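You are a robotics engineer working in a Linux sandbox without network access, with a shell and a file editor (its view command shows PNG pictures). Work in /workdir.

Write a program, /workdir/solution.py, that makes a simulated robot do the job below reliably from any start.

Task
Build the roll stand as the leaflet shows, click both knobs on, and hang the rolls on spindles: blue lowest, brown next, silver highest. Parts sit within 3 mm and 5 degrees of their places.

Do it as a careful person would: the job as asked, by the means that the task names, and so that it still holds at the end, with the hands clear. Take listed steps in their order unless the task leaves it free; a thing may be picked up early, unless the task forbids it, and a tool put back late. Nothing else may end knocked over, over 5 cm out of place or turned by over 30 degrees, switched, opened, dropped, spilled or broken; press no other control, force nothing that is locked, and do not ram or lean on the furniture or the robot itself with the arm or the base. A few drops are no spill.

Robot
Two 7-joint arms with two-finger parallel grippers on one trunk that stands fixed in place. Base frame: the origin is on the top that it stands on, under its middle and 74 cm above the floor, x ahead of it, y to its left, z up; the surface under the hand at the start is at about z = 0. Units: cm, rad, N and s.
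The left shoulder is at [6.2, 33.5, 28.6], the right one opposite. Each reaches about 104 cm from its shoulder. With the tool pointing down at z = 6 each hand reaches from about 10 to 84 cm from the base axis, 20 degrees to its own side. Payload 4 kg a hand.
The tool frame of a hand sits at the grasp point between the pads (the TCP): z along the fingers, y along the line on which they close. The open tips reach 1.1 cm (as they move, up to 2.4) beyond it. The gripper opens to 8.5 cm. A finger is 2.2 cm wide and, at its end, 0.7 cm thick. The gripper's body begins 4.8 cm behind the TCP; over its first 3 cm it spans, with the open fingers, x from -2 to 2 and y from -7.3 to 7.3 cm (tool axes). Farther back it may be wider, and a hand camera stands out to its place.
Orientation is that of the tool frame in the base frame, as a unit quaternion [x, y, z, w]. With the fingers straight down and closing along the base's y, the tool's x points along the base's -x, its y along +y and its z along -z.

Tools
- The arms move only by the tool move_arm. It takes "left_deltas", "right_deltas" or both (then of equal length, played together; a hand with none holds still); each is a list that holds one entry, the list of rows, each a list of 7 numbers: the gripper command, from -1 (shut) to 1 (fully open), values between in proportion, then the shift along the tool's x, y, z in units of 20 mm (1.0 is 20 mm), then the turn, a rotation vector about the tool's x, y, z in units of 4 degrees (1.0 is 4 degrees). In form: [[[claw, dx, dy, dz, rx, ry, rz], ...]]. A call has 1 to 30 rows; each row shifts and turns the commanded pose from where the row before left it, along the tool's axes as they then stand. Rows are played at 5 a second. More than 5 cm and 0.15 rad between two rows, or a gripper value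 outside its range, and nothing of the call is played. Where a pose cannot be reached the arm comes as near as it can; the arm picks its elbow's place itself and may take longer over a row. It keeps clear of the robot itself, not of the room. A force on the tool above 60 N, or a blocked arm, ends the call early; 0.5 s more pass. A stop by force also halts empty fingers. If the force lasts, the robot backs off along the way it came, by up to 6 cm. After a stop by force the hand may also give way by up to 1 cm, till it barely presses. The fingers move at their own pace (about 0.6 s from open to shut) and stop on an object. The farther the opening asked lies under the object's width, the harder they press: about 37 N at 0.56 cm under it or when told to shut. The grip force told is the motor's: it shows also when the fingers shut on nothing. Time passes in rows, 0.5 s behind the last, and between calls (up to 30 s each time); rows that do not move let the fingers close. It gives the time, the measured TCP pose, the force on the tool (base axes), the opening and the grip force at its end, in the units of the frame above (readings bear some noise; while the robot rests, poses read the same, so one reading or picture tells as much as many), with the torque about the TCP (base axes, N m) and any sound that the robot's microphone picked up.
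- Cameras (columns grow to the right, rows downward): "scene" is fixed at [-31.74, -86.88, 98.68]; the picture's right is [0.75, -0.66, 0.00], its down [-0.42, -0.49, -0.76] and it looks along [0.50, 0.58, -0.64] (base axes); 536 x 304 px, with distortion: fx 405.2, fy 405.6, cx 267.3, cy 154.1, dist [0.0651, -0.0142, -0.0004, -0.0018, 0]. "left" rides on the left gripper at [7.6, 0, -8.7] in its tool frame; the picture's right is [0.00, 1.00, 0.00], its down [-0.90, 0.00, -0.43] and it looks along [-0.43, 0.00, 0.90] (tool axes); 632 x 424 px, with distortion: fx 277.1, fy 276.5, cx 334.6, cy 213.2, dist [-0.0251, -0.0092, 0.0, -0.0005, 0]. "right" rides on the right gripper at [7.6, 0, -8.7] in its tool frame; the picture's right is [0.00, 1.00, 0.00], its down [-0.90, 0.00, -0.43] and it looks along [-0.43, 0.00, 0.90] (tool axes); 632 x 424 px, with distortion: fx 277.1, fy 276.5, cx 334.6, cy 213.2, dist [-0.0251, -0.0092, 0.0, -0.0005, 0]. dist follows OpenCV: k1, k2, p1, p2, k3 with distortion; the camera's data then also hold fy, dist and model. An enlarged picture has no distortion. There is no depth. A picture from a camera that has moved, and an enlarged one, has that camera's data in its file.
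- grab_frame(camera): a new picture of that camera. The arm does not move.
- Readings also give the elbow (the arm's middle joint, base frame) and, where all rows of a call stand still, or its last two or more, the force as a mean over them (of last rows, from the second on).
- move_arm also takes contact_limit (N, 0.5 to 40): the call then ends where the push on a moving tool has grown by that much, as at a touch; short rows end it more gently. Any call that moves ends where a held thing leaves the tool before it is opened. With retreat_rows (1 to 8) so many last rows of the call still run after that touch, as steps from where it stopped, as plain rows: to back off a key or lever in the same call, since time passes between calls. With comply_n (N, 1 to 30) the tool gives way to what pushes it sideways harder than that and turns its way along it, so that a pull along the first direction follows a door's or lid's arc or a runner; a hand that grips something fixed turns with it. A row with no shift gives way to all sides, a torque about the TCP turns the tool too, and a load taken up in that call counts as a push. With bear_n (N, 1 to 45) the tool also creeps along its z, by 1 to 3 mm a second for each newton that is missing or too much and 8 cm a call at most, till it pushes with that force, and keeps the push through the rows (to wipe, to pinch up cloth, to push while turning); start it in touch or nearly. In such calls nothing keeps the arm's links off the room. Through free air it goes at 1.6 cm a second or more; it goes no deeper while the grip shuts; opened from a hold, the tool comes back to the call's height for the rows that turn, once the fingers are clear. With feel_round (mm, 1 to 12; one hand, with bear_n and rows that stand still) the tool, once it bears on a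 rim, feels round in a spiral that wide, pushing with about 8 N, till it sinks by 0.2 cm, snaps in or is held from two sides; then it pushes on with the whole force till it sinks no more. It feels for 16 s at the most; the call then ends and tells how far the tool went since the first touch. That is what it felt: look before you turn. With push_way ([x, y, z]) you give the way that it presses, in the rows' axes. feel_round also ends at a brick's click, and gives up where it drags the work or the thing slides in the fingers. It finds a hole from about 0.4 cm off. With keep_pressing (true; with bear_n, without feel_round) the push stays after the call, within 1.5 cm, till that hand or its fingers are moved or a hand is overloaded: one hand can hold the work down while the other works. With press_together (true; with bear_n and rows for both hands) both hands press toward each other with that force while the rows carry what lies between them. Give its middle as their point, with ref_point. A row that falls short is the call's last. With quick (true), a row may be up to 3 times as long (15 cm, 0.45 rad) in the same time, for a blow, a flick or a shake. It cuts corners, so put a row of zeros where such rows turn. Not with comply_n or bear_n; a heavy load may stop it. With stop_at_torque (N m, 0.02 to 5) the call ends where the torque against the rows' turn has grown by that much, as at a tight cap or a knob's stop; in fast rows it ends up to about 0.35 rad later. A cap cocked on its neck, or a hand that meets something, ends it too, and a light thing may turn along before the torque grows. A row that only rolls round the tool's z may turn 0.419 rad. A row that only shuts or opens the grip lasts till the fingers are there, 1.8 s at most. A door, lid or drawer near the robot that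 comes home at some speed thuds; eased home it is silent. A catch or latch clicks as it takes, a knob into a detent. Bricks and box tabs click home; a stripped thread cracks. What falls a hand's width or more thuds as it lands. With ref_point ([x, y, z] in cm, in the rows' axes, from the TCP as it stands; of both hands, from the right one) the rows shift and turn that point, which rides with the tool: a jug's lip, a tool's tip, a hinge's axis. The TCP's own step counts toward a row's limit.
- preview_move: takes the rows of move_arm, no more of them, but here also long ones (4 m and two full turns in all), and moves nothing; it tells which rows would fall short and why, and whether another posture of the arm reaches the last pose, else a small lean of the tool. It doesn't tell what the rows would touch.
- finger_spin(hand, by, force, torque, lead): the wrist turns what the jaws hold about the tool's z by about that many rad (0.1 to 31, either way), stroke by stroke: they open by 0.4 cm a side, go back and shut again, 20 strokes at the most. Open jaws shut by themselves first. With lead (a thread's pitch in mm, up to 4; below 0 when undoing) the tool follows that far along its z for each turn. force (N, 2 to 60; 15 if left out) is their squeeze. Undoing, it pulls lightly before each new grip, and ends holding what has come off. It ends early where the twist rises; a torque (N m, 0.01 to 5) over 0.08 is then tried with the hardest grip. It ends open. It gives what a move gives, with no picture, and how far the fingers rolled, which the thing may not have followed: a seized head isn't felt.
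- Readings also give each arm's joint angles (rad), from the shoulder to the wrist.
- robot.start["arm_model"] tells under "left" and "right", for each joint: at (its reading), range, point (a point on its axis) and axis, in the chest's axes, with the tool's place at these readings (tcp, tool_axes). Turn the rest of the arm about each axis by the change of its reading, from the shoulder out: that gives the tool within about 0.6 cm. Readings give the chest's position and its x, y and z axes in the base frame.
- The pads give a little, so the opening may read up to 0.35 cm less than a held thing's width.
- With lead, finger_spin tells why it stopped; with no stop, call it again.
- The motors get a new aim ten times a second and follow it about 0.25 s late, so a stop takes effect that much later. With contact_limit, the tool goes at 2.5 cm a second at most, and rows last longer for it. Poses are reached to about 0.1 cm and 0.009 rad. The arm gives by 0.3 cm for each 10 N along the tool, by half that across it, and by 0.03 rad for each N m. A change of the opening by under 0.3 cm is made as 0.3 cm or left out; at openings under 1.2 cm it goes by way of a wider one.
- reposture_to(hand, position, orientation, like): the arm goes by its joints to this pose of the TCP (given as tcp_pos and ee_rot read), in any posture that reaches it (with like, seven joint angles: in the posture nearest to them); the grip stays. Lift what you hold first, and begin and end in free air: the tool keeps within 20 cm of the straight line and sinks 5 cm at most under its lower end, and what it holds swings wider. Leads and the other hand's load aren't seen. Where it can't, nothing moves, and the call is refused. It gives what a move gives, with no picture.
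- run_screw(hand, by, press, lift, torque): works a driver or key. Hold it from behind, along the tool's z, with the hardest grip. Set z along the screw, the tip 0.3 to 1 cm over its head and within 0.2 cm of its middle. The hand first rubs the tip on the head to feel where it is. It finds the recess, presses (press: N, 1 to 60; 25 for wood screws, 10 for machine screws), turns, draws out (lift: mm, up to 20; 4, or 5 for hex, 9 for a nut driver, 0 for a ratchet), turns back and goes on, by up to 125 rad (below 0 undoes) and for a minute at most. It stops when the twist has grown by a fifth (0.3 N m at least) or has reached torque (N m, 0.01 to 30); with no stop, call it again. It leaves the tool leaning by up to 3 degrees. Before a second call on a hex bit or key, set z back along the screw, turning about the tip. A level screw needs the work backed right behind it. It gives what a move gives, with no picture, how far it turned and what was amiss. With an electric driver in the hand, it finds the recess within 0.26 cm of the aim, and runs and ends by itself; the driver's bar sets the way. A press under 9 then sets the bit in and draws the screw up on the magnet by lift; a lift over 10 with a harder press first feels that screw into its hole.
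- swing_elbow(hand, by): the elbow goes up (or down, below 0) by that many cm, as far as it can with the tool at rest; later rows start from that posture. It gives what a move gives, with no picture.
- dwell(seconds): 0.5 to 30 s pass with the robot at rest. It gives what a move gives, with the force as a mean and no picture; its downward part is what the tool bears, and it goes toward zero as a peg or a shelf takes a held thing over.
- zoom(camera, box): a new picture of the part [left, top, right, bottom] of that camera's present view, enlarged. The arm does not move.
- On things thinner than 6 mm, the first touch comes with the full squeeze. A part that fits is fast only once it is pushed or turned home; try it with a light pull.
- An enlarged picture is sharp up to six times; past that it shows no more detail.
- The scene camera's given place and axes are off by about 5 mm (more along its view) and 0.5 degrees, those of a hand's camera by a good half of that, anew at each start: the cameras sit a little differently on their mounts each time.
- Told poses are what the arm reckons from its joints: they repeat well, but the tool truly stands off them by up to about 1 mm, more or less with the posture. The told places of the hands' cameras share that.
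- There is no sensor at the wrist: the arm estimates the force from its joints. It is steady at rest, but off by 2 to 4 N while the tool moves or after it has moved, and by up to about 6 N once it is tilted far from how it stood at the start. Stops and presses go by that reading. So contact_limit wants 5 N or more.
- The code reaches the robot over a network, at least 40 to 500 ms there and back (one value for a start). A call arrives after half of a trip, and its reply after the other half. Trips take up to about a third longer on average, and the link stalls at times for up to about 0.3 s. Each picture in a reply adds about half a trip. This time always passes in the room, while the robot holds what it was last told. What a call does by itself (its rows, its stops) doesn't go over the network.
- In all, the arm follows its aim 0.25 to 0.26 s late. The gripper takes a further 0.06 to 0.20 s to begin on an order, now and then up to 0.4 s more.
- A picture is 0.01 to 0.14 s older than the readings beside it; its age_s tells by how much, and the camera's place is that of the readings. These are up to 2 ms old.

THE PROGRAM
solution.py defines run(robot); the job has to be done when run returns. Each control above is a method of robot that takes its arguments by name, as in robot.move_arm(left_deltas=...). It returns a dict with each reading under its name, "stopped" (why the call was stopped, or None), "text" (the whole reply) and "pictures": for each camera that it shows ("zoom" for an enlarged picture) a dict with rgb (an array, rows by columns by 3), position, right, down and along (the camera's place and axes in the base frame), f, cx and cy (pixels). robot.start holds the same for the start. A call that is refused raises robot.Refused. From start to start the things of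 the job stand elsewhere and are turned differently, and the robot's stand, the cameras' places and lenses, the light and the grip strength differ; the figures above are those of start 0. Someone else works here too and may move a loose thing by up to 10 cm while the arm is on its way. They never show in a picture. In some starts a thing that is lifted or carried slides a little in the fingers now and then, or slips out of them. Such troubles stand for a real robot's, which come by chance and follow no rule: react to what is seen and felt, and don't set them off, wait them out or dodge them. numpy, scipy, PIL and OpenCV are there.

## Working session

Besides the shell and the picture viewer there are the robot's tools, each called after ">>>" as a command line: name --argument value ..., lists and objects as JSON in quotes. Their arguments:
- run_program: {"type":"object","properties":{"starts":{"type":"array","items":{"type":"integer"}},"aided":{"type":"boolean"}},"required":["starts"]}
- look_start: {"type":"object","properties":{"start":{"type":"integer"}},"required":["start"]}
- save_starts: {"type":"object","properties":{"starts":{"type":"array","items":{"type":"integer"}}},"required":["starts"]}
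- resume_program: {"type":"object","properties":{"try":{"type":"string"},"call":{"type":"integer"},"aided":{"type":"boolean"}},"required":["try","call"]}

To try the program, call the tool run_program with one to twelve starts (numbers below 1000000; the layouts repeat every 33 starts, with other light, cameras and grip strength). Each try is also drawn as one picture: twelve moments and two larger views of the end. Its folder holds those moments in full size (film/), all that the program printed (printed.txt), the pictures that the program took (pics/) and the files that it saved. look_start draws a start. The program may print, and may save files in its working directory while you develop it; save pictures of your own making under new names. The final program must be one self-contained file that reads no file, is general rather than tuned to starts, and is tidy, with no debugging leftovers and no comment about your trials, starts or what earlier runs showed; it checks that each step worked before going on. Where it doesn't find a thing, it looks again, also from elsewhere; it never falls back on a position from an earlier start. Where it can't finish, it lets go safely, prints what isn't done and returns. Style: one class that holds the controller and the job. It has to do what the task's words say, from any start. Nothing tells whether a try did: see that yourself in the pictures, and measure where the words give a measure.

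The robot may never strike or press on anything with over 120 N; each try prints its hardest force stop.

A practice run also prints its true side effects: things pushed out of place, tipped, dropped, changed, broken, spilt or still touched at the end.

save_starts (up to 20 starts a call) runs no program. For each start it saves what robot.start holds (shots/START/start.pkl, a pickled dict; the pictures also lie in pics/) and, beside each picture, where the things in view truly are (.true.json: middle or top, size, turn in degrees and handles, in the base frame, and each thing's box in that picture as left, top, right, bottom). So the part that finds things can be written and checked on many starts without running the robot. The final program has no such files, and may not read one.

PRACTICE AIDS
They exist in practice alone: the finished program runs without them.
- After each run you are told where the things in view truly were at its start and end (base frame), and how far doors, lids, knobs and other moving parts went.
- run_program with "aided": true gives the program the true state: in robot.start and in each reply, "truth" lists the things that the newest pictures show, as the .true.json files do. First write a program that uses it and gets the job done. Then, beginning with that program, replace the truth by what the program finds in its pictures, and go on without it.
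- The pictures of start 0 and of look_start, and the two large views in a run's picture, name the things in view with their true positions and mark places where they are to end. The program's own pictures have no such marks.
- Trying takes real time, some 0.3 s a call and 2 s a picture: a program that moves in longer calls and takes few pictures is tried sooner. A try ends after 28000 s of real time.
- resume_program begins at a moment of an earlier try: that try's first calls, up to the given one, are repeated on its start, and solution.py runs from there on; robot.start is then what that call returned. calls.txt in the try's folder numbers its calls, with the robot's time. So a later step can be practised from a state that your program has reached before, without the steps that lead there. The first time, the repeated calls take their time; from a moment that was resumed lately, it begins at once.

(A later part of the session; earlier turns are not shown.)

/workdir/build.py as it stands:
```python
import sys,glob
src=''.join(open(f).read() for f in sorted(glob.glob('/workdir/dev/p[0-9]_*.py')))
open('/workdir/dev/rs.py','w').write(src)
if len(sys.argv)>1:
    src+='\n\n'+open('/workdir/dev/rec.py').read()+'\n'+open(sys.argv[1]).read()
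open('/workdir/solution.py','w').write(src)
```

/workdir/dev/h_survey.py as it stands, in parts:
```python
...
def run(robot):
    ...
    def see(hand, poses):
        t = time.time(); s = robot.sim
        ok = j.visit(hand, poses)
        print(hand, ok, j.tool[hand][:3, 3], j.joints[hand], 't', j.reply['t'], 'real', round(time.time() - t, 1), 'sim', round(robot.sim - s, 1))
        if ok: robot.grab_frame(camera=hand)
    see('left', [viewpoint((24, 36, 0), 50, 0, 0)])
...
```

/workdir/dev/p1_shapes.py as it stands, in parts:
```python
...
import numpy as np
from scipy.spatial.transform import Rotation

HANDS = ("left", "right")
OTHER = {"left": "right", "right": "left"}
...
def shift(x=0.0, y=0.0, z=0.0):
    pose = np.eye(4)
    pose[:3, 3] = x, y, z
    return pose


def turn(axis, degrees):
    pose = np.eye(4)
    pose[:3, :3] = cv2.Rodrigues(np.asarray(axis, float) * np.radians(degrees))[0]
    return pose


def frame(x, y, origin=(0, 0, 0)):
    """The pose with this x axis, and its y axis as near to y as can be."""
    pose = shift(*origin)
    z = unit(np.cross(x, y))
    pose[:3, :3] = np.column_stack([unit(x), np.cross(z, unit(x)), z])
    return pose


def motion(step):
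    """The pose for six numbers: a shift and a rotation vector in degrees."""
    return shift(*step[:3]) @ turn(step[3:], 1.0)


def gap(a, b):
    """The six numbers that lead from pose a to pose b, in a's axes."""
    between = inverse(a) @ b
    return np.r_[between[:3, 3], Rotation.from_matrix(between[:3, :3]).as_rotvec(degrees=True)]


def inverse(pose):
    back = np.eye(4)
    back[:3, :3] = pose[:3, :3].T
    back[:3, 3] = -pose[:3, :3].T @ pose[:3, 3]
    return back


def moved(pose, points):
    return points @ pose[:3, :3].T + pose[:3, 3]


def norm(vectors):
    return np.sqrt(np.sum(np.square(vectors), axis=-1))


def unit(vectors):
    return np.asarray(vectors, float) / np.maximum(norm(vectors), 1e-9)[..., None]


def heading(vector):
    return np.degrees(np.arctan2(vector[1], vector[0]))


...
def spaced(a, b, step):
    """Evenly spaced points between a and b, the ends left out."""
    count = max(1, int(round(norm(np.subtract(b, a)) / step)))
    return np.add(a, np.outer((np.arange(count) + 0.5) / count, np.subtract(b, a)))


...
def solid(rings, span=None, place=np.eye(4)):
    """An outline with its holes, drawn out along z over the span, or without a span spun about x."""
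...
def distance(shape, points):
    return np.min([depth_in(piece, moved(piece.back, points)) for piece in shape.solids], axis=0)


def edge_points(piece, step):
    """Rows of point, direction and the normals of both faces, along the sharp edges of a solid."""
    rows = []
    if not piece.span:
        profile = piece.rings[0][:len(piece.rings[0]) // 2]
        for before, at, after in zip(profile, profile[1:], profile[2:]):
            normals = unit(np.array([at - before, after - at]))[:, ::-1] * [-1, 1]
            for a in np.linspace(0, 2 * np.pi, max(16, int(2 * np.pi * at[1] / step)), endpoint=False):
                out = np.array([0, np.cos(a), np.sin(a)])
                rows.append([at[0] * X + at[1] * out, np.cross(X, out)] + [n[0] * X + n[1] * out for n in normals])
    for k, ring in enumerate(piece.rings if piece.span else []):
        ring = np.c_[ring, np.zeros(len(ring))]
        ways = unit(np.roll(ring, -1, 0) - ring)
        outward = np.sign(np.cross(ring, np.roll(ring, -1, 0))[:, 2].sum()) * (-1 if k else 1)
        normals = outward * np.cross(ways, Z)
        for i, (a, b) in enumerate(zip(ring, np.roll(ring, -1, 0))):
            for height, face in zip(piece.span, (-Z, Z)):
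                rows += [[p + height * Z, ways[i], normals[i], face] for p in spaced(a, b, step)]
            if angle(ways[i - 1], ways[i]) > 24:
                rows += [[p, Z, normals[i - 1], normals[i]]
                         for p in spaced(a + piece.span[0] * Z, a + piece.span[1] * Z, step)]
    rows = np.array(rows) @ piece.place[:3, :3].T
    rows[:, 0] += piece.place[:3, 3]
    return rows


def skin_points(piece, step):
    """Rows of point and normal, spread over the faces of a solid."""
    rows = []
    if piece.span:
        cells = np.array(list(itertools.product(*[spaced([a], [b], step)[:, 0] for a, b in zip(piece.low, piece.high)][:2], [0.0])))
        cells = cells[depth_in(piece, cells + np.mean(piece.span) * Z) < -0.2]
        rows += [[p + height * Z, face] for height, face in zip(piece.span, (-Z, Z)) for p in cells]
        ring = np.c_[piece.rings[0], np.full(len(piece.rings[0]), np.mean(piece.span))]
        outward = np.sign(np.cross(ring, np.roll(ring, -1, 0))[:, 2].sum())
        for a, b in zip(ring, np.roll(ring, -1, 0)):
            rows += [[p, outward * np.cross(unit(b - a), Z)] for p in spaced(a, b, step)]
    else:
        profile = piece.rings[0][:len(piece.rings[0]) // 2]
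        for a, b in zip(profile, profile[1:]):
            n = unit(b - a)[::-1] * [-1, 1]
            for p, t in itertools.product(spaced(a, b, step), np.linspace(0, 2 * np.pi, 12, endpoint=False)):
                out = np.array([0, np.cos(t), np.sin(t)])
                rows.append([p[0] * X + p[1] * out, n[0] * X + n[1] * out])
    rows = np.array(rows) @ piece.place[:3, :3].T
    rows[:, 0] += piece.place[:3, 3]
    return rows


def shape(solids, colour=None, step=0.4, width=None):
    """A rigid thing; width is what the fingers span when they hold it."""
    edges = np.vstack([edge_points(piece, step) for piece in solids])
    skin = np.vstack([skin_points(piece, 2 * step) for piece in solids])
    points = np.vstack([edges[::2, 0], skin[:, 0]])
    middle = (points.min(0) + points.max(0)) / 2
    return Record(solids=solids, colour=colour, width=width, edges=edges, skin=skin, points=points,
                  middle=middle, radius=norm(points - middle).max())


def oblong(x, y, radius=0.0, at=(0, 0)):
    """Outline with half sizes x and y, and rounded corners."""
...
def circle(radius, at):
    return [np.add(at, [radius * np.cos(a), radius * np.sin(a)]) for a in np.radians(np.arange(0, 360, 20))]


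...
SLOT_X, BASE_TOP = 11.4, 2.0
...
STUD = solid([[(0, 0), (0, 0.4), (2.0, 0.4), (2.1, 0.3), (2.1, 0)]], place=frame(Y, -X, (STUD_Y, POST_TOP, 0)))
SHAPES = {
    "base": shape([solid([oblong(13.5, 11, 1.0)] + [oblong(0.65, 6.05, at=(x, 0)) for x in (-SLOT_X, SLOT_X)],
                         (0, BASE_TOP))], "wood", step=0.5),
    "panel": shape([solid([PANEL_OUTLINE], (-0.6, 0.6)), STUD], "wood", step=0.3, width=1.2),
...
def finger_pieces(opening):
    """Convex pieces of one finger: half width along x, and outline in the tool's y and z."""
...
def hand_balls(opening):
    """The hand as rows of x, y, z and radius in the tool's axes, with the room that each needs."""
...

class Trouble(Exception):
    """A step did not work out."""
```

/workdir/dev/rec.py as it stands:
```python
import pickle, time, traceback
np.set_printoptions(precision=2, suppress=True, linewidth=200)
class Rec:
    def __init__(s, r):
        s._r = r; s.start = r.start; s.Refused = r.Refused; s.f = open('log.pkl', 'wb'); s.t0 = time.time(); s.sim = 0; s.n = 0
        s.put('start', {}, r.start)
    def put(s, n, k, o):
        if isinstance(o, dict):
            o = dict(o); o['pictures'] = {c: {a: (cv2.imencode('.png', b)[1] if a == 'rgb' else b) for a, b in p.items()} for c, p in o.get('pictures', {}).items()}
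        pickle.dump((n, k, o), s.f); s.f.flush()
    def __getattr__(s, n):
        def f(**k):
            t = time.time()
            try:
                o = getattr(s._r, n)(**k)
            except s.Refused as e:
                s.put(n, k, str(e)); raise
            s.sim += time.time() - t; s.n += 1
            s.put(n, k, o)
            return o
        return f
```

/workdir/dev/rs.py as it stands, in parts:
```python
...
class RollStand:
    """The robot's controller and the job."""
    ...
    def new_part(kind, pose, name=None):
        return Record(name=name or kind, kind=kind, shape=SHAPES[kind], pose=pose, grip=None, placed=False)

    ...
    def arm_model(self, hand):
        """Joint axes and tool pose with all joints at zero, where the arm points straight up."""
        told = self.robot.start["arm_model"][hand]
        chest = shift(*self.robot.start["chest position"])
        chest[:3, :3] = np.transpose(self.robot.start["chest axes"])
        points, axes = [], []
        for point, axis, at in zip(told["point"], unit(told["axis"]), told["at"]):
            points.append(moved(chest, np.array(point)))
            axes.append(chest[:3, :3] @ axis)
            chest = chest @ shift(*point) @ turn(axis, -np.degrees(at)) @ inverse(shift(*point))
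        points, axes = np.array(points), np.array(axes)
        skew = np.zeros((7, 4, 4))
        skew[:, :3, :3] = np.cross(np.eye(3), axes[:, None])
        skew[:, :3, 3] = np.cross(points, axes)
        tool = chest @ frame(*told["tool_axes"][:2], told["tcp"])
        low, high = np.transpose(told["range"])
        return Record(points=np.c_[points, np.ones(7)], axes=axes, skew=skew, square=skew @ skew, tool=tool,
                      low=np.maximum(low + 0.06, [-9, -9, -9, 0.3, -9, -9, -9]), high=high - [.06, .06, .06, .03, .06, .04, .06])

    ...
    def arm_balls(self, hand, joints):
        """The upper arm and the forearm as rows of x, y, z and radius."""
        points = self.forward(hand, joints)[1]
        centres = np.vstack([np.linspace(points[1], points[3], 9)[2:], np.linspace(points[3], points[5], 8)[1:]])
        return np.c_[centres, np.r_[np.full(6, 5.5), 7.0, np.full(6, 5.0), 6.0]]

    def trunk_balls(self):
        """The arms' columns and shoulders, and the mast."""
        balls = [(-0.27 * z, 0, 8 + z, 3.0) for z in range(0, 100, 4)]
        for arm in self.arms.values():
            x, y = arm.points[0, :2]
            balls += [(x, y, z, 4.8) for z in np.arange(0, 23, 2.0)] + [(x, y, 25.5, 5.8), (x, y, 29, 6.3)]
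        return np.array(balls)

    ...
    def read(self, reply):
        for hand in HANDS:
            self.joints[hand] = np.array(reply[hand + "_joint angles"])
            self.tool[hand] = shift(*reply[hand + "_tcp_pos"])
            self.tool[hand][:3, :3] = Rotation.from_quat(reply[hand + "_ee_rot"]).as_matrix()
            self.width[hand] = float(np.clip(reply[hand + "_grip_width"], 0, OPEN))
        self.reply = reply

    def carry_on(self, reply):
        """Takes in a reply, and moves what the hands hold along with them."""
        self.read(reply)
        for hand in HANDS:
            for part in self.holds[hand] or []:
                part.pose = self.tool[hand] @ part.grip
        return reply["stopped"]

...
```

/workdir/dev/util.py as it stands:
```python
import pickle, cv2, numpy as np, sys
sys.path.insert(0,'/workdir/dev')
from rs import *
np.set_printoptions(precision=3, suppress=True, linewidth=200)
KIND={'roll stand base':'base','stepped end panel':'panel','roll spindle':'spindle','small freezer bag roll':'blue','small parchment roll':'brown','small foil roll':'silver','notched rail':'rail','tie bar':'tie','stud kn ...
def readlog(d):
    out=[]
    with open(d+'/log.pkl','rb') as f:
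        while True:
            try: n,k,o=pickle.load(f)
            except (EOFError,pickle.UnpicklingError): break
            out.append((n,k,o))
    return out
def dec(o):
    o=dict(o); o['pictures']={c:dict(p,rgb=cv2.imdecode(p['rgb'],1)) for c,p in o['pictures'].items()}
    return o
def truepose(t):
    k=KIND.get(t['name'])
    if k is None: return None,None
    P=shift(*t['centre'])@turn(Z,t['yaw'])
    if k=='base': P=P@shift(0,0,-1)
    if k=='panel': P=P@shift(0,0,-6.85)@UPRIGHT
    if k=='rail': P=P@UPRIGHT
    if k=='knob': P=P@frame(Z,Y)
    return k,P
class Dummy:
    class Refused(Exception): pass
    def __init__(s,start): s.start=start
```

View /workdir/pics/m.png

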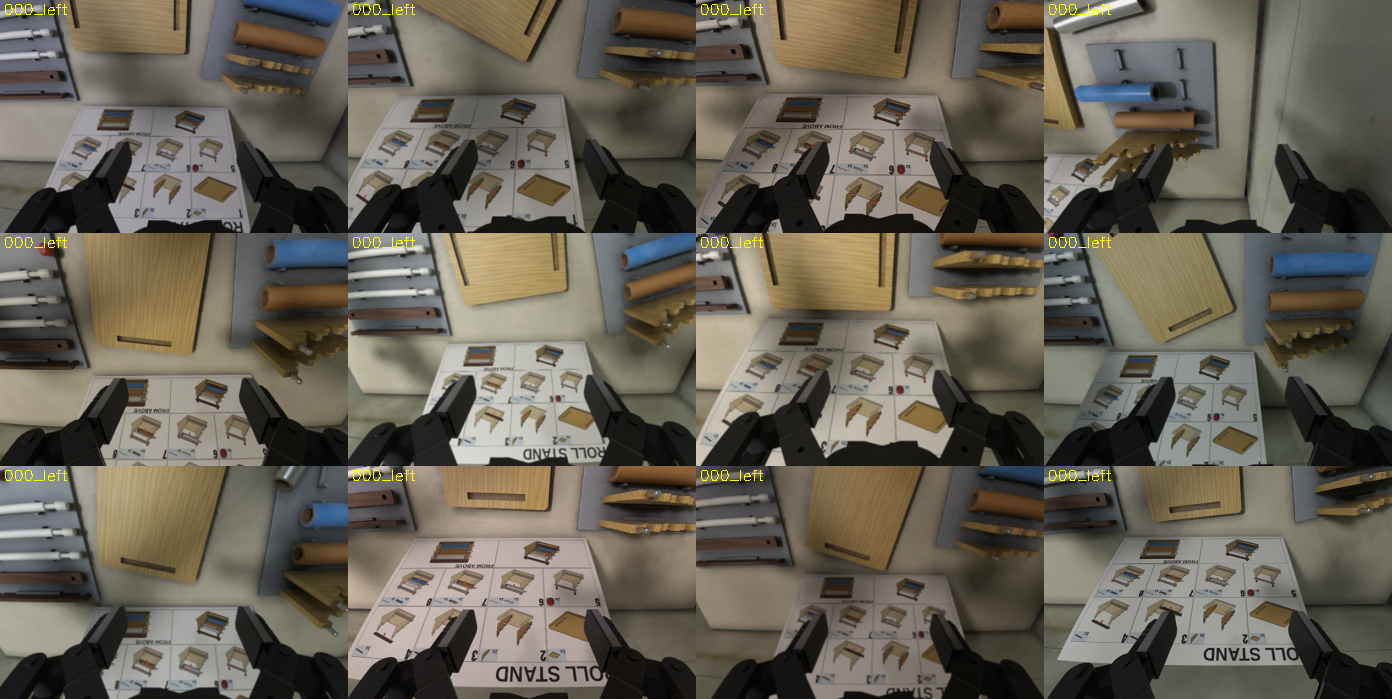

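```bash
cd /workdir && python3 - <<'EOF'
import re
s=open('dev/p1_shapes.py').read()
s=s.replace("from scipy.spatial.transform import Rotation\n","from scipy import fft\nfrom scipy.spatial.transform import Rotation\n")
s=s.replace('''def skin_points(piece, step):''','''def limb_points(piece, eye, step):
    """Rows like those of edge_points, along the outline that a spun solid shows to the eye."""
    eye, profile = moved(piece.back, eye), piece.rings[0][:len(piece.rings[0]) // 2]
    rows = [np.zeros((0, 4, 3))]
    for a, b in zip(profile, profile[1:]):
        ahead, up = unit(b - a)
        if ahead > 0.5 and a[1] > 0:
            x, radius = spaced(a, b, step).T
            reach = np.clip((radius + up * (eye[0] - x) / ahead) / max(norm(eye[1:]), 1e-6), -1, 1)
            for side in (-1, 1):
                round_by = np.arctan2(eye[2], eye[1]) + side * np.arccos(reach)
                out = np.c_[0 * x, np.cos(round_by), np.sin(round_by)]
                points, normals = np.outer(x, X) + radius[:, None] * out, ahead * out - up * X
                lean = 0.3 * unit(eye - points)
                rows.append(np.stack([points, ahead * X + up * out, normals + lean, normals - lean], 1)[abs(reach) < 1])
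    rows = np.vstack(rows) @ piece.place[:3, :3].T
    rows[:, 0] += piece.place[:3, 3]
    return rows


def skin_points(piece, step):''')
s=s.replace('''    return Record(solids=solids, colour=colour, width=width, edges=edges, skin=skin, points=points,
                  middle=middle,''','''    return Record(solids=solids, colour=colour, width=width, edges=edges, skin=skin, points=points, step=step,
                  middle=middle,''')
s=s.replace('''    "base": shape([solid([oblong(13.5, 11, 1.0)] + [oblong(0.65, 6.05, at=(x, 0)) for x in (-SLOT_X, SLOT_X)],
                         (0, BASE_TOP))], "wood", step=0.5),''','''    "base": shape([solid([oblong(13.5, 11, 1.0)] + SLOTS, (0, BASE_TOP))] + [solid([slot], (0, 0.9)) for slot in SLOTS],
                  "wood", step=0.5),''')
s=s.replace('''SHAPES = {''','''SLOTS = [oblong(0.65, 6.05, at=(x, 0)) for x in (-SLOT_X, SLOT_X)]
SHAPES = {''')
s=s.replace('''class Trouble(Exception):''','''# ---------------------------------------------------------------- pictures

# Mean and spread of log(red / green), log(blue / green) and log(green), against the bench's colour.
COLOURS = {"wood": ((0.12, -0.39, -0.35), (0.07, 0.12, 0.55)), "dark": ((0.21, -0.02, -0.95), (0.08, 0.10, 0.50)),
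           "red": ((0.85, 0.10, -1.20), (0.30, 0.20, 0.70)), "white": ((-0.03, 0.08, 0.10), (0.06, 0.07, 0.28)),
           "blue": ((-0.55, 0.50, -0.50), (0.20, 0.18, 0.60)), "brown": ((0.28, -0.41, -0.65), (0.07, 0.13, 0.50)),
           "silver": ((-0.01, 0.04, -0.30), (0.09, 0.14, 0.90)), "grey": ((-0.06, 0.14, -0.45), (0.06, 0.07, 0.35))}


def likeness(tints, colour):
    """From 0 to 1, how much these tints look like the colour."""
    mean, spread = COLOURS[colour]
    return 1 / (1 + (np.sum(np.square((tints - np.float32(mean)) / np.float32(spread)), -1) / 4) ** 2)


def project(view, points):
    """Pixels and depths of points in a view."""
    seen = moved(inverse(view.pose), points)
    depth = seen[..., 2]
    flat = np.clip(seen[..., :2] / np.maximum(depth, 0.3)[..., None], -2, 2)
    k1, k2, p1, p2, k3 = view.dist
    square = np.sum(flat ** 2, -1, keepdims=True)
    flat = flat * (1 + square * (k1 + square * (k2 + square * k3)) + 2 * (flat @ [p2, p1])[..., None]) + square * [p2, p1]
    return flat * view.focal + view.centre, depth


def sample(image, pixels):
    maps = np.float32(pixels).reshape(len(pixels), -1, 2)
    found = cv2.remap(image, maps, None, cv2.INTER_LINEAR, borderMode=cv2.BORDER_REPLICATE)
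    return found.reshape(pixels.shape[:-1] + image.shape[2:])


def in_sight(view, pixels, depths):
    """Which points lie in the picture and not behind the robot."""
    inside = np.all((pixels > 5) & (pixels < np.array(view.image.shape[1::-1]) - 6), -1) & (depths > 3)
    return inside & (depths < sample(view.screen, pixels / 4))


def hidden(points, eye, part, margin):
    """Which points this part hides from the eye."""
    back = inverse(part.pose)
    points, shape = moved(back, points), part.shape
    rays = unit(moved(back, eye) - points)
    nearest = np.sum((shape.middle - points) * rays, 1)
    half = np.sqrt(np.maximum((shape.radius + 0.5) ** 2 - norm(shape.middle - points) ** 2 + nearest ** 2, 0))
    gone, end = np.maximum(nearest - half, 0.2), np.minimum(nearest + half, norm(moved(back, eye) - points))
    found, going = np.zeros(len(points), bool), np.flatnonzero(end > gone)
    while len(going):
        clear = distance(shape, points[going] + gone[going, None] * rays[going])
        found[going] = clear < margin
        gone[going] += np.maximum(clear - margin, 0.3)
        going = going[~found[going] & (gone[going] < end[going])]
    return found


def outline(part, view, others):
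    """The part's edges in sight: points, pixels, outward directions, pixels per cm of shift, and which are its rim."""
    eye = view.pose[:3, 3]
    own_eye = moved(inverse(part.pose), eye)
    rows = np.vstack([part.shape.edges] + [limb_points(piece, own_eye, part.shape.step)
                                           for piece in part.shape.solids if not piece.span])
    rays = unit(own_eye - rows[:, 0])
    facing = np.sum(rows[:, 2:] * rays[:, None], -1)
    keep = (facing.max(1) > 0.1) & (norm(np.cross(rays, rows[:, 1])) > 0.3)
    rows, rim = rows[keep] @ part.pose[:3, :3].T, facing[keep].min(1) < 0.03
    points = rows[:, 0] + part.pose[:3, 3]
    keep = in_sight(view, *project(view, points)) if len(points) else np.zeros(0, bool)
    for other in [part] + [thing for thing in others if thing is not part]:
        keep[keep] = ~hidden(points[keep], eye, other, -0.06 if other is part else 0.03)
    rows, rim, points = rows[keep], rim[keep], points[keep]
    pixels = project(view, points)[0]
    slopes = (project(view, points[:, None] + 0.01 * np.eye(3))[0] - pixels[:, None]) / 0.01
    across = unit(np.einsum("nij,ni->nj", slopes, rows[:, 1]))[:, ::-1] * [1, -1]
    across *= np.where(np.einsum("nij,ni,nj->n", slopes, rows[:, 2] + rows[:, 3], across) < 0, -1, 1)[:, None]
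    return Record(points=points, pixels=pixels, across=across, rim=rim, gain=np.einsum("nij,nj->ni", slopes, across))


def steps_across(view, edges, colour, reach):
    """The likeliest colour steps across each edge, within reach pixels: their offsets and weights."""
    offsets = np.arange(-reach - 3, reach + 3.1, 0.5)
    lines = edges.pixels[:, None] + offsets[:, None] * edges.across[:, None]
    along = edges.across[:, None, ::-1] * [1.2, -1.2]
    before, on, after = [sample(view.image, lines + k * along) for k in (-1, 0, 1)]
    strip = (before + on + after) / 3
    level = (strip[:, :-8] + strip[:, 8:]) / 2

    def size(change):
        plain = np.sum(change * unit(level), -1)
        return np.sqrt(np.maximum(5 * np.sum(change ** 2, -1) - 4 * plain ** 2, 0))

    rise = size(strip[:, 6:-2] - strip[:, 2:-6])
    slant = size((after - before)[:, 4:-4]) / 1.2
    low, top, high = rise[:, :-2], rise[:, 1:-1], rise[:, 2:]
    places = offsets[5:-5] + 0.25 * (high - low) / np.maximum(2 * top - low - high, 1e-6) * ((top >= low) & (top > high))
    weights = ((top >= low) & (top > high)) * top ** 2 / (top ** 2 + (0.06 * norm(level[:, 1:-1]) + 4) ** 2 + 2 * slant[:, 1:-1] ** 2)
    like = likeness(sample(view.tints, lines), colour)
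    inner, outer = like[:, 1:-9], like[:, 9:-1]
    weights *= np.where(edges.rim[:, None], (0.2 + 0.8 * inner) * (1 - 0.4 * outer), 0.2 + 0.6 * np.maximum(inner, outer))
    best = np.argsort(-weights, 1)[:, :3 + int(reach / 6)]
    return np.take_along_axis(places, best, 1), np.take_along_axis(weights, best, 1)


def leverage(edges, pose):
    """How each edge moves in the picture with the six numbers of a motion about this pose."""
    return np.c_[edges.gain @ pose[:3, :3], np.radians(np.cross(edges.points - pose[:3, 3], edges.gain)) @ pose[:3, :3]]


def align(slopes, places, weights, scales, firsts, expected, spread, blurs):
    """From each first guess, the motion that lays the edges on colour steps; gives the best one."""
    tries, noise = firsts, np.hypot(0.5, 0.025 * scales)
    for blur in blurs:
        width = np.hypot(noise + 0.3, blur * scales)
        off = places - (tries @ slopes.T)[..., None]
        votes = weights * np.exp(-0.5 * (off / width[:, None]) ** 2)
        total = votes.sum(-1) + 0.2
        trust = 0.25 / (total * (noise ** 2 + 0.1 * (blur * scales) ** 2))
        normal = (slopes.T * (trust * votes.sum(-1))[:, None]) @ slopes + np.diag(1 / spread ** 2)
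        pull = (trust * np.sum(votes * off, -1)) @ slopes + (expected - tries) / spread ** 2
        tries = tries + np.linalg.solve(normal, pull[..., None])[..., 0]
    merit = 0.25 * np.log(total).sum(1) - 0.5 * np.sum(((tries - expected) / spread) ** 2, 1)
    return tries[np.argmax(merit)]


class Trouble(Exception):''')
open('dev/p1_shapes.py','w').write(s)
EOF
cat > dev/p3_vision.py <<'EOF'

    # ------------------------------------------------------------ seeing

    def look(self, hand, box=None):
        """A picture from this hand's camera, or an enlarged one of a box in it."""
        reply = self.robot.grab_frame(camera=hand) if box is None else self.robot.zoom(camera=hand, box=box)
        self.carry_on(reply)
        return self.new_view(hand, reply["pictures"][hand if box is None else "zoom"])

    def new_view(self, hand, picture):
        told = frame(picture["right"], picture["down"], picture["position"])
        view = Record(hand=hand, told=told, pose=told @ self.mount[hand], dist=picture.get("dist", np.zeros(5)),
                      focal=np.array([picture["f"], picture.get("fy", picture["f"])]),
                      centre=np.array([picture["cx"], picture["cy"]]),
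                      image=cv2.GaussianBlur(np.float32(picture["rgb"]), (0, 0), 0.6))
        view.screen = self.robot_depths(view)
        tints = np.log(cv2.GaussianBlur(view.image, (0, 0), 0.7) + 2)
        view.tints = np.dstack([tints[..., 0] - tints[..., 1], tints[..., 2] - tints[..., 1], tints[..., 1]])
        if hand not in self.white:
            self.white[hand] = self.bench_tint(view)
        view.tints -= self.white[hand]
        return view

    def robot_depths(self, view):
        """At a quarter of the picture's size, how far off the robot itself blocks the view."""
        rows, columns = np.indices(np.array(view.image.shape[:2]) // 4 + 1)
        flat = (4 * np.dstack([columns, rows]) - view.centre) / view.focal
        rays = np.float32(unit(np.dstack([flat * (1 - view.dist[0] * np.sum(flat ** 2, -1, keepdims=True)), np.ones(rows.shape)])))
        depths = np.full(rows.shape, 1000, np.float32)
        other = OTHER[view.hand]
        body = hand_balls(round(self.width[other], 1))
        body = body[body[:, 3] > 1]
        balls = np.vstack([self.trunk_balls(), np.c_[moved(self.tool[other], body[:, :3]), body[:, 3]]]
                          + [self.arm_balls(hand, self.joints[hand]) for hand in HANDS])
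        for centre, radius in zip(moved(inverse(view.pose), balls[:, :3]), balls[:, 3]):
            if centre[2] > 0 and norm(centre) > radius + 2:
                depths[rays @ np.float32(centre) > np.sqrt(centre @ centre - radius ** 2)] = centre[2]
        for hand in HANDS:
            palm = (2.0, [(3.4, -4.5), (3.4, -8.0), (0, -8.0), (0, -4.5)])
            for (half, corners), side in itertools.product(finger_pieces(round(self.width[hand], 1)) + [palm], (-1, 1)):
                corners = np.array([(x, side * y, z) for y, z in corners for x in (-half, half)])
                pixels, away = project(view, moved(self.tool[hand], corners))
                if away.min() > 0.5:
                    hull = cv2.convexHull(np.int32(np.clip(pixels * 4, -1e5, 1e5)))
                    cv2.fillConvexPoly(depths, hull, 0.0, shift=4)
                    cv2.polylines(depths, [hull], True, 0.0, max(1, int(0.12 * view.focal[0] / away.mean())), shift=4)
        return cv2.erode(depths, np.ones((3, 3)))

    @staticmethod
    def bench_tint(view):
        """The commonest light and nearly neutral tint where the bench top lies in the view."""
        points = np.array(list(itertools.product(np.arange(0, 50, 1.5), np.arange(-55, 55, 1.5), [0.0])))
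        pixels, depths = project(view, points)
        tints = sample(view.tints, pixels)[in_sight(view, pixels, depths)]
        tints = tints[norm(tints[:, :2] - [0.08, -0.11]) < 0.22]
        tints = tints[tints[:, 2] > np.percentile(tints[:, 2], 55)]
        near = norm((tints[:, None] - tints) / [0.03, 0.04, 0.2]) < 1
        return np.median(tints[near[np.argmax(near.sum(1))]], 0)

    @staticmethod
    def body(parts, spread, axes=None):
        """Parts that move as one, with their leeway along and about the given axes (else the bench's, turned with the part)."""
        if axes is None:
            pose = parts[0].pose
            ahead = pose[:3, 0] if abs(pose[2, 0]) < 0.7 else pose[:3, 1]
            axes = shift(*moved(pose, parts[0].shape.middle)) @ turn(Z, heading(ahead))
        return Record(parts=parts, spread=np.array(spread, float), axes=axes, went=np.zeros(6),
                      places=[inverse(axes) @ part.pose for part in parts])

    def traces(self, body, view, leeway):
        """For each part of the body that shows, its edges and the colour steps within the leeway of them."""
        for part in body.parts:
            edges = outline(part, view, self.parts.values())
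            if len(edges.points) > 3:
                reach = np.clip(np.percentile(norm(leverage(edges, body.axes) * leeway), 80) * 2.5 + 3, 4, 45)
                yield edges, steps_across(view, edges, part.shape.colour, int(reach))

    @staticmethod
    def nudge(body, step):
        body.went = gap(body.axes, body.axes @ motion(body.went) @ motion(step))
        for part, place in zip(body.parts, body.places):
            part.pose = body.axes @ motion(body.went) @ place

    @staticmethod
    def stacked(traces):
        """Offsets, weights and pixels per cm of all traces together."""
        most = max(places.shape[1] for _, (places, _) in traces)
        return ([np.vstack([np.pad(steps[k], ((0, 0), (0, most - steps[k].shape[1]))) for _, steps in traces]) for k in (0, 1)]
                + [np.concatenate([norm(edges.gain) for edges, _ in traces])])

    def snap(self, body, views, guesses=30):
        """Brings a body from anywhere within its leeway roughly onto its edges."""
        traces = [trace for view in views for trace in self.traces(body, view, body.spread)]
        if traces:
            slopes = np.vstack([leverage(edges, body.axes) for edges, _ in traces])
            firsts = np.random.default_rng(0).normal(size=(guesses, 6)) * body.spread * np.linspace(0, 1.3, guesses)[:, None]
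            blur = 0.35 * np.median(norm(slopes * body.spread) / self.stacked(traces)[2])
            some = slice(None, None, len(slopes) // 400 + 1)
            self.nudge(body, align(slopes[some], *[rows[some] for rows in self.stacked(traces)], firsts, -body.went,
                                   body.spread, blur * 0.7 ** np.arange(9)))

    def fit(self, bodies, views, loose=(), mounts=False, blurs=(0.15, 0.04)):
        """Lays the bodies exactly on their edges; loose views, and if asked the cameras' mounts, may give as well."""
        spread = np.concatenate([body.spread for body in bodies] + [[0.06] * 3 + [0.08] * 3] * len(loose)
                                + [[0.3] * 3 + [0.35] * 3] * 2 * mounts)
        given = np.zeros((len(loose), 6))
        for blur in blurs:
            traces, slopes = [], []
            for (b, body), view in itertools.product(enumerate(bodies), views):
                for edges, steps in self.traces(body, view, np.r_[[blur] * 3, 0, 0, 0]):
                    rows = np.zeros((len(edges.points), len(spread) // 6, 6))
                    rows[:, b] = leverage(edges, body.axes @ motion(body.went))
                    columns = [len(bodies) + k for k, other in enumerate(loose) if other is view]
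                    rows[:, columns + [HANDS.index(view.hand) - 2] * mounts] = -leverage(edges, view.pose)[:, None]
                    traces.append((edges, steps))
                    slopes.append(rows.reshape(len(rows), -1))
            if not traces:
                return
            went = np.concatenate([body.went for body in bodies] + list(given)
                                  + [gap(np.eye(4), self.mount[hand]) for hand in HANDS] * mounts)
            step = align(np.vstack(slopes), *self.stacked(traces), np.zeros((1, len(spread))), -went, spread,
                         blur * 0.7 ** np.arange(7)).reshape(-1, 6)
            for body, part_step in zip(bodies, step):
                self.nudge(body, part_step)
            given += step[len(bodies):len(bodies) + len(loose)]
            for hand, mount_step in zip(HANDS * mounts, step[-2:]):
                self.mount[hand] = self.mount[hand] @ motion(mount_step)
            for view in views:
                view.pose = view.told @ self.mount[view.hand]
            for view, offset in zip(loose, given):
                view.pose = view.pose @ motion(offset)

    def match(self, part, views):
        """How well the part shows where it is thought to be (0 to 1), and how many cm of its edges are in sight."""
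        hits, rims, likes = [np.zeros(0)], [np.zeros(0)], [np.zeros(0)]
        for view in views:
            edges = outline(part, view, self.parts.values())
            if len(edges.points) > 3:
                places, weights = steps_across(view, edges, part.shape.colour, 4)
                width = np.hypot(1.0, 0.05 * norm(edges.gain))[:, None]
                hits.append(np.max(weights * np.exp(-0.5 * (places / width) ** 2), 1))
                rims.append(np.where(edges.rim, 1.0, 0.3))
                likes.append(likeness(sample(view.tints, edges.pixels - 2.5 * edges.across), part.shape.colour))
        hits, rims = np.concatenate(hits), np.concatenate(rims)
        return hits @ rims / (rims.sum() + 5), rims.sum() * part.shape.step
EOF
python3 build.py; cat > dev/t_fit.py <<'EOF'
from util import *
import time
def replay(d):
    L=readlog(d); j=RollStand(Dummy(dec(L[0][2]))); views=[]; truth={}
    for n,k,o in L:
        if isinstance(o,dict):
            j.read(o)
            if n in('grab_frame','zoom'):
                o=dec(o); v=j.new_view(k['camera'],o['pictures'][k['camera'] if n=='grab_frame' else 'zoom']); views.append(v)
            for t in o.get('truth',[]): truth[(t['name'],tuple(t['centre']))]=t
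    return j,views,list(truth.values())
def draw(j,v,parts,sc=2,mask=True):
    im=np.uint8(np.clip(255*(v.image/255)**.8,0,255))[...,::-1].copy()
    if mask:
        m=cv2.resize(np.uint8(v.screen<900),None,fx=4,fy=4,interpolation=cv2.INTER_NEAREST)[2:2+im.shape[0],2:2+im.shape[1]]>0
        im[m]=im[m]*.75+np.array([60,0,0])
    im=cv2.resize(im,None,fx=sc,fy=sc,interpolation=cv2.INTER_CUBIC)
    for p in parts:
        e=outline(p,v,j.parts.values())
        for (u,w),r in zip((e.pixels+.5)*sc-.5,e.rim): cv2.circle(im,(int(u*16),int(w*16)),14,(0,255,0) if r else (255,0,255),-1,cv2.LINE_AA,4)
    return im
def tile(ims,cols,out='/workdir/pics/m.png'):
    h=max(i.shape[0] for i in ims);w=max(i.shape[1] for i in ims)
    M=np.zeros(((len(ims)+cols-1)//cols*h,cols*w,3),np.uint8)
    for k,i in enumerate(ims): M[k//cols*h:k//cols*h+i.shape[0],k%cols*w:k%cols*w+i.shape[1]]=i
    cv2.imwrite(out,M)
if __name__=='__main__':
  for d in ('009_start33','009_start37','009_start50'):
    t=time.time(); j,views,truth=replay('/workdir/runs/'+d); print(d,'load',time.time()-t,j.white)
    for i,tr in enumerate(truth):
        k,P=truepose(tr)
        if k: j.parts[k if k=='base' else k+str(i)]=j.new_part(k,P); 
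    base=j.parts['base']; P0=base.pose.copy()
    print([round(float(j.bench_tint(v)[2]),2) for v in views])
    t=time.time()
    b=j.body([base],(1,1,.02,.05,.05,3)); j.snap(b,views[3:6])
    b=j.body([base],(1,1,.02,.05,.05,3)); j.fit([b],views,loose=views,mounts=True,blurs=(.4,.2,.1,.04))
    print('base',gap(P0,base.pose),'t',time.time()-t,{h:gap(np.eye(4),j.mount[h]) for h in HANDS})
    print([round(j.match(base,[v])[0],2) for v in views])
    print(np.array([gap(v.told@j.mount[v.hand],v.pose) for v in views]).std(0))
    for n,p in j.parts.items():
        if n!='base':
            P0=p.pose.copy(); t=time.time(); b=j.body([p],(.3,.3,.3,1,1,2)); j.snap(b,views); j.fit([b],views); print(n,b.went,np.array(j.match(p,views)),round(time.time()-t,2))
    if d=='009_start33': tile([draw(j,views[k],j.parts.values(),1.5) for k in (0,1,4,10)],2)
EOF
cd dev && python3 t_fit.py
```

```text
Traceback (most recent call last):
  File "/workdir/dev/t_fit.py", line 29, in <module>
    t=time.time(); j,views,truth=replay('/workdir/runs/'+d); print(d,'load',time.time()-t,j.white)
                                 ~~~~~~^^^^^^^^^^^^^^^^^^^^
  File "/workdir/dev/t_fit.py", line 7, in replay
    j.read(o)
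    ~~~~~~^^^
  File "/workdir/dev/rs.py", line 640, in read
    self.joints[hand] = np.array(reply[hand + "_joint angles"])
                                 ~~~~~^^^^^^^^^^^^^^^^^^^^^^^^
KeyError: 'left_joint angles'
```

View /workdir/pics/m.png

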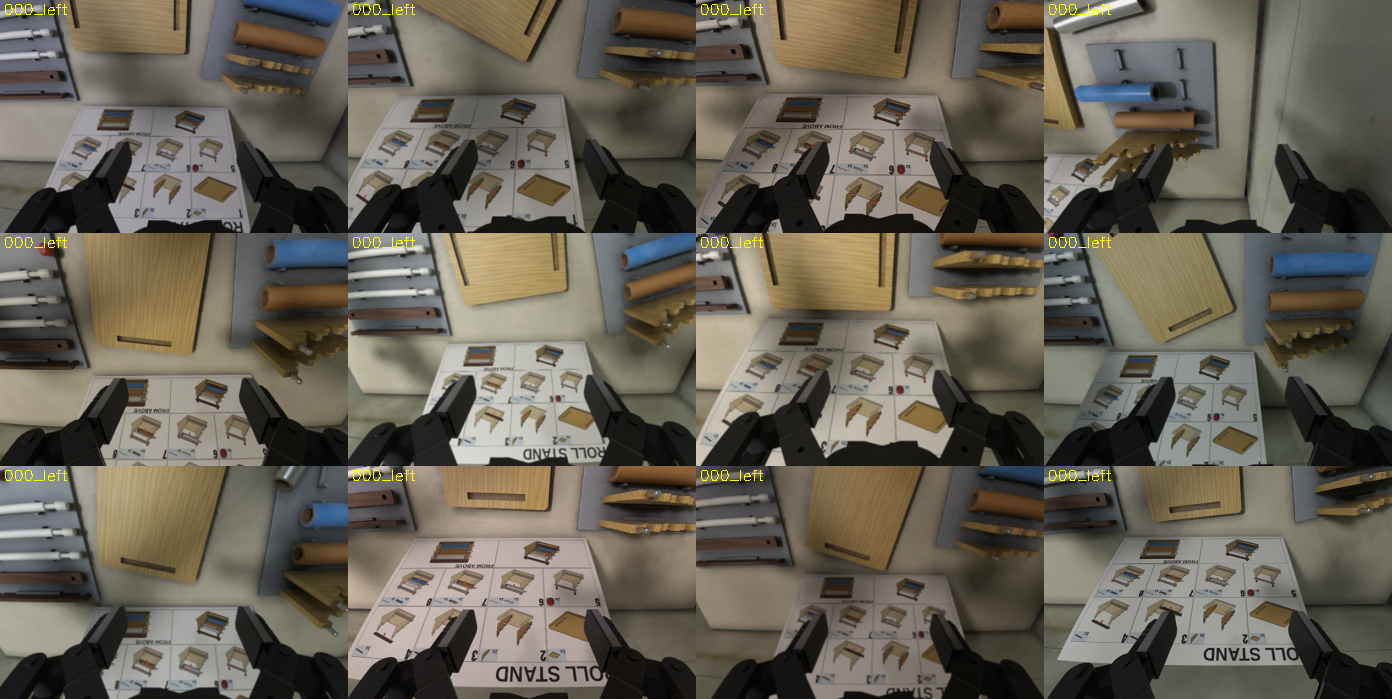

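```bash
cd /workdir/dev && python3 - <<'EOF'
from util import *
L=readlog('/workdir/runs/009_start33')
n,k,o=L[3]; print(n,k,list(o),o['text'][:400])
EOF
sed -i 's/        self.carry_on(reply)\n        return self.new_view/XX/' p3_vision.py
python3 - <<'EOF'
s=open('/workdir/dev/p3_vision.py').read()
s=s.replace("        self.carry_on(reply)\n        return self.new_view","        return self.new_view")
open('/workdir/dev/p3_vision.py','w').write(s)
s=open('/workdir/dev/t_fit.py').read()
s=s.replace("            j.read(o)\n","            if 'left_joint angles' in o: j.read(o)\n")
open('/workdir/dev/t_fit.py','w').write(s)
EOF
python3 ../build.py; python3 t_fit.py
```

```text
grab_frame {'camera': 'left'} ['stopped', 'text', 'taken', 'truth', 'pictures'] taken
009_start33 load 0.33748698234558105 {'left': array([ 0.093, -0.169,  4.914], dtype=float32), 'right': array([ 0.097, -0.137,  5.051], dtype=float32)}
[0.01, -0.0, 0.02, -0.26, -0.08, -0.18, 0.0, 0.21, 0.21, 0.15, 0.09]
base [-0.158 -0.038 -0.04   0.004 -0.003  0.181] t 0.5208375453948975 {'left': array([ 0.173,  0.102, -0.28 , -0.013, -0.226, -0.186]), 'right': array([ 0.03 ,  0.245, -0.232, -0.197, -0.28 ,  0.056])}
[np.float64(0.53), np.float64(0.62), np.float64(0.61), np.float64(0.55), np.float64(0.6), np.float64(0.56), np.float64(0.67), np.float64(0.52), np.float64(0.5), np.float64(0.53), np.float64(0.51)]
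[0.037 0.02  0.025 0.02  0.031 0.02 ]
panel1 [-0.095  0.057  0.083  0.029 -0.265  0.257] [  0.495 263.1  ] 0.25
panel2 [-0.136  0.079 -0.02   0.161 -0.19   0.165] [  0.48 181.29] 0.22/workdir/dev/rs.py:862: RuntimeWarning: invalid value encountered in divide
  blur = 0.35 * np.median(norm(slopes * body.spread) / self.stacked(traces)[2])
numpy/linalg/_linalg.py:2431: RuntimeWarning: invalid value encountered in det
  r = _umath_linalg.det(a, signature=signature)
Traceback (most recent call last):
  File "/workdir/dev/t_fit.py", line 43, in <module>
    P0=p.pose.copy(); t=time.time(); b=j.body([p],(.3,.3,.3,1,1,2)); j.snap(b,views); j.fit([b],views); print(n,b.went,np.array(j.match(p,views)),round(time.time()-t,2))
                                                                     ~~~~~~^^^^^^^^^
  File "/workdir/dev/rs.py", line 864, in snap
    self.nudge(body, align(slopes[some], *[rows[some] for rows in self.stacked(traces)], firsts, -body.went,
    ~~~~~~~~~~^^^^^^^^^^^^^^^^^^^^^^^^^^^^^^^^^^^^^^^^^^^^^^^^^^^^^^^^^^^^^^^^^^^^^^^^^^^^^^^^^^^^^^^^^^^^^^
  File "/workdir/dev/rs.py", line 845, in nudge
    body.went = gap(body.axes, body.axes @ motion(body.went) @ motion(step))
                ~~~^^^^^^^^^^^^^^^^^^^^^^^^^^^^^^^^^^^^^^^^^^^^^^^^^^^^^^^^^
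  File "/workdir/dev/rs.py", line 53, in gap
    return np.r_[between[:3, 3], Rotation.from_matrix(between[:3, :3]).as_rotvec(degrees=True)]
                                 ~~~~~~~~~~~~~~~~~~~~^^^^^^^^^^^^^^^^^
  File "scipy/spatial/transform/_rotation.pyx", line 1159, in scipy.spatial.transform._rotation.Rotation.from_matrix
numpy.linalg.LinAlgError: SVD did not converge
```

```bash
cd /workdir/dev && python3 - <<'EOF'
s=open('p1_shapes.py').read()
s=s.replace('''    flat = np.clip(seen[..., :2] / np.maximum(depth, 0.3)[..., None], -2, 2)
''','''    flat = seen[..., :2] / np.maximum(depth, 0.3)[..., None]
''')
s=s.replace("square = np.sum(flat ** 2, -1, keepdims=True)\n    flat = flat * (1 + square * (k1 + square * (k2 + square * k3)) + 2 * (flat @ [p2, p1])[..., None])","square = np.minimum(np.sum(flat ** 2, -1, keepdims=True), 2.4)\n    flat = flat * (1 + square * (k1 + square * (k2 + square * k3)) + 2 * (np.clip(flat, -2, 2) @ [p2, p1])[..., None])")
s=s.replace('''        for before, at, after in zip(profile, profile[1:], profile[2:]):''','''        if np.all(profile[0] == profile[-1]):
            profile = np.vstack([profile, profile[1]])
        for before, at, after in zip(profile, profile[1:], profile[2:]):''')
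s=s.replace('"white": ((-0.03, 0.08, 0.10), (0.06, 0.07, 0.28))','"white": ((-0.03, 0.08, 0.20), (0.06, 0.07, 0.33))')
open('p1_shapes.py','w').write(s)
s=open('p3_vision.py').read()
s=s.replace("        view.tints -= self.white[hand]\n","        view.tints -= np.float32([*self.white[hand][:2], np.percentile(view.tints[::4, ::4, 2], 80)])\n")
open('p3_vision.py','w').write(s)
s=open('t_fit.py').read()
s=s.replace("[round(j.match(base,[v])[0],2) for v in views]","np.array([j.match(base,[v])[0] for v in views])")
open('t_fit.py','w').write(s)
EOF
python3 ../build.py; python3 t_fit.py
```

```text
009_start33 load 0.3033297061920166 {'left': array([ 0.093, -0.169,  4.914], dtype=float32), 'right': array([ 0.097, -0.137,  5.051], dtype=float32)}
[0.18, 0.25, 0.04, -0.1, 0.02, 0.01, 0.2, -0.0, 0.06, 0.04, 0.07]
base [-0.158 -0.038 -0.037  0.006 -0.003  0.184] t 0.4868743419647217 {'left': array([ 0.17 ,  0.106, -0.285, -0.006, -0.221, -0.19 ]), 'right': array([ 0.027,  0.24 , -0.236, -0.206, -0.276,  0.056])}
[0.528 0.625 0.606 0.557 0.601 0.564 0.677 0.547 0.513 0.544 0.514]
[0.038 0.02  0.028 0.02  0.031 0.02 ]
panel1 [-0.098  0.056  0.085  0.042 -0.24   0.263] [  0.519 255.75 ] 0.21
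panel2 [-0.139  0.078 -0.018  0.161 -0.179  0.172] [  0.5  175.74] 0.19
spindle3 [-0.013  0.054  0.025 -0.     0.065 -0.003] [  0.484 355.41 ] 0.24
blue4 [-0.151  0.055  0.137 -0.     0.789  0.276] [  0.627 199.8  ] 0.12
spindle5 [ 0.013  0.078  0.006 -0.001  0.059  0.063] [  0.459 368.55 ] 0.26
brown6 [-0.06   0.061  0.213  0.001  0.599  0.396] [  0.692 227.44 ] 0.15
spindle7 [ 0.05   0.112 -0.047 -0.001  0.07   0.079] [  0.475 361.29 ] 0.26
silver8 [-0.085 -0.043 -0.003 -0.002  4.246  0.183] [  0.469 303.   ] 0.13
rail9 [ 0.057  0.147  0.003  1.099 -0.098  0.041] [  0.545 143.22 ] 0.13
tie10 [ 0.058  0.113 -0.032 -0.157 -0.021 -0.049] [  0.656 300.9  ] 0.19
knob11 [ 0.003  0.083  0.097 -0.06  -1.515  0.   ] [ 0.537 47.355] 0.1
knob15 [-0.01   0.16   0.017  1.371  0.695  0.   ] [  0.438 101.745] 0.14
009_start37 load 0.30693626403808594 {'left': array([ 0.034, -0.168,  4.6  ], dtype=float32), 'right': array([ 0.041, -0.129,  5.057], dtype=float32)}
[0.14, 0.07, 0.0, 0.01, -0.01, 0.1, 0.16, -0.04, 0.11, 0.1, 0.1]
base [ 0.11  -0.025 -0.016 -0.034 -0.001 -0.029] t 0.48798322677612305 {'left': array([-0.104,  0.279,  0.034, -0.162,  0.096, -0.033]), 'right': array([-0.027,  0.152, -0.032,  0.082,  0.295,  0.097])}
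[0.545 0.624 0.588 0.581 0.645 0.588 0.582 0.613 0.652 0.629 0.573]
[0.052 0.013 0.029 0.024 0.05  0.02 ]
panel1 [-0.06  -0.027  0.045  0.47   0.324 -0.163] [  0.557 278.22 ] 0.23
panel2 [-0.117  0.032  0.039  0.186  0.289 -0.191] [  0.439 284.28 ] 0.24
spindle3 [-0.088 -0.052  0.068  0.     0.42   0.338] [  0.54 360.45] 0.23
blue4 [-0.059 -0.056  0.164  0.004  0.197 -0.538] [  0.675 365.6  ] 0.18
spindle5 [-0.039 -0.047  0.098 -0.     0.429  0.398] [  0.517 346.71 ] 0.25
brown6 [-0.098  0.064  0.205 -0.     0.297 -0.161] [  0.66 231.92] 0.15
spindle7 [-0.104 -0.055  0.1   -0.001  0.451  0.456] [  0.51 352.02] 0.28
silver8 [-0.011 -0.11   0.107 -0.001  3.294  0.462] [  0.446 246.4  ] 0.14
rail9 [ 0.011 -0.001  0.03   1.559  0.189  0.526] [  0.538 185.31 ] 0.16
tie10 [ 0.004 -0.027  0.043 -0.722  0.42   0.51 ] [  0.714 316.41 ] 0.19
knob11 [-0.049  0.006  0.011 -1.469  0.031  0.   ] [ 0.606 60.45 ] 0.14
knob15 [-0.005  0.078  0.053 -0.257  1.786  0.001] [ 0.575 98.925] 0.15
009_start50 load 0.22513484954833984 {'left': array([ 0.099, -0.138,  5.065], dtype=float32), 'right': array([ 0.07 , -0.125,  4.997], dtype=float32)}
[0.21, 0.15, 0.03, 0.04, -0.01, 0.27, -0.01, 0.04, 0.05, 0.14]
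base [-0.167  0.019  0.013  0.018 -0.005  0.049] t 0.43920326232910156 {'left': array([ 0.261, -0.303,  0.025, -0.38 , -0.317, -0.5  ]), 'right': array([ 0.148,  0.03 ,  0.171, -0.259, -0.004, -0.171])}
[0.55  0.575 0.649 0.538 0.6   0.291 0.546 0.618 0.545 0.504]
[0.053 0.014 0.02  0.025 0.051 0.018]
panel1 [-0.231 -0.02   0.09   0.103 -0.308 -0.07 ] [  0.498 138.57 ] 0.17
panel2 [-0.243 -0.009 -0.009  0.309  0.02  -0.152] [  0.487 132.57 ] 0.15
spindle3 [-0.068 -0.013  0.146 -0.    -0.247  0.25 ] [  0.529 342.24 ] 0.25
blue4 [-0.207 -0.008  0.071 -0.     0.16   0.034] [  0.663 118.04 ] 0.1
spindle5 [-0.052  0.003  0.146 -0.001 -0.266  0.255] [  0.487 334.65 ] 0.26
brown6 [-0.169 -0.018  0.335  0.001  0.697  0.25 ] [  0.684 131.32 ] 0.13
spindle7 [-0.026  0.016  0.111 -0.001 -0.305  0.354] [  0.474 335.43 ] 0.28
silver8 [ 0.134 -0.119  0.191  0.     0.033  0.315] [  0.413 186.84 ] 0.12
rail9 [ 0.08   0.186 -0.091  1.807 -0.371  0.564] [  0.522 203.37 ] 0.16
tie10 [-0.038 -0.019  0.131  2.366 -0.416  0.226] [  0.619 301.68 ] 0.2
knob11 [ 0.111 -0.083  0.042 -0.496 -1.305  0.   ] [ 0.497 90.21 ] 0.15
knob12 [ 0.027 -0.156  0.165  0.441  0.82  -0.002] [ 0.52  90.045] 0.15
```

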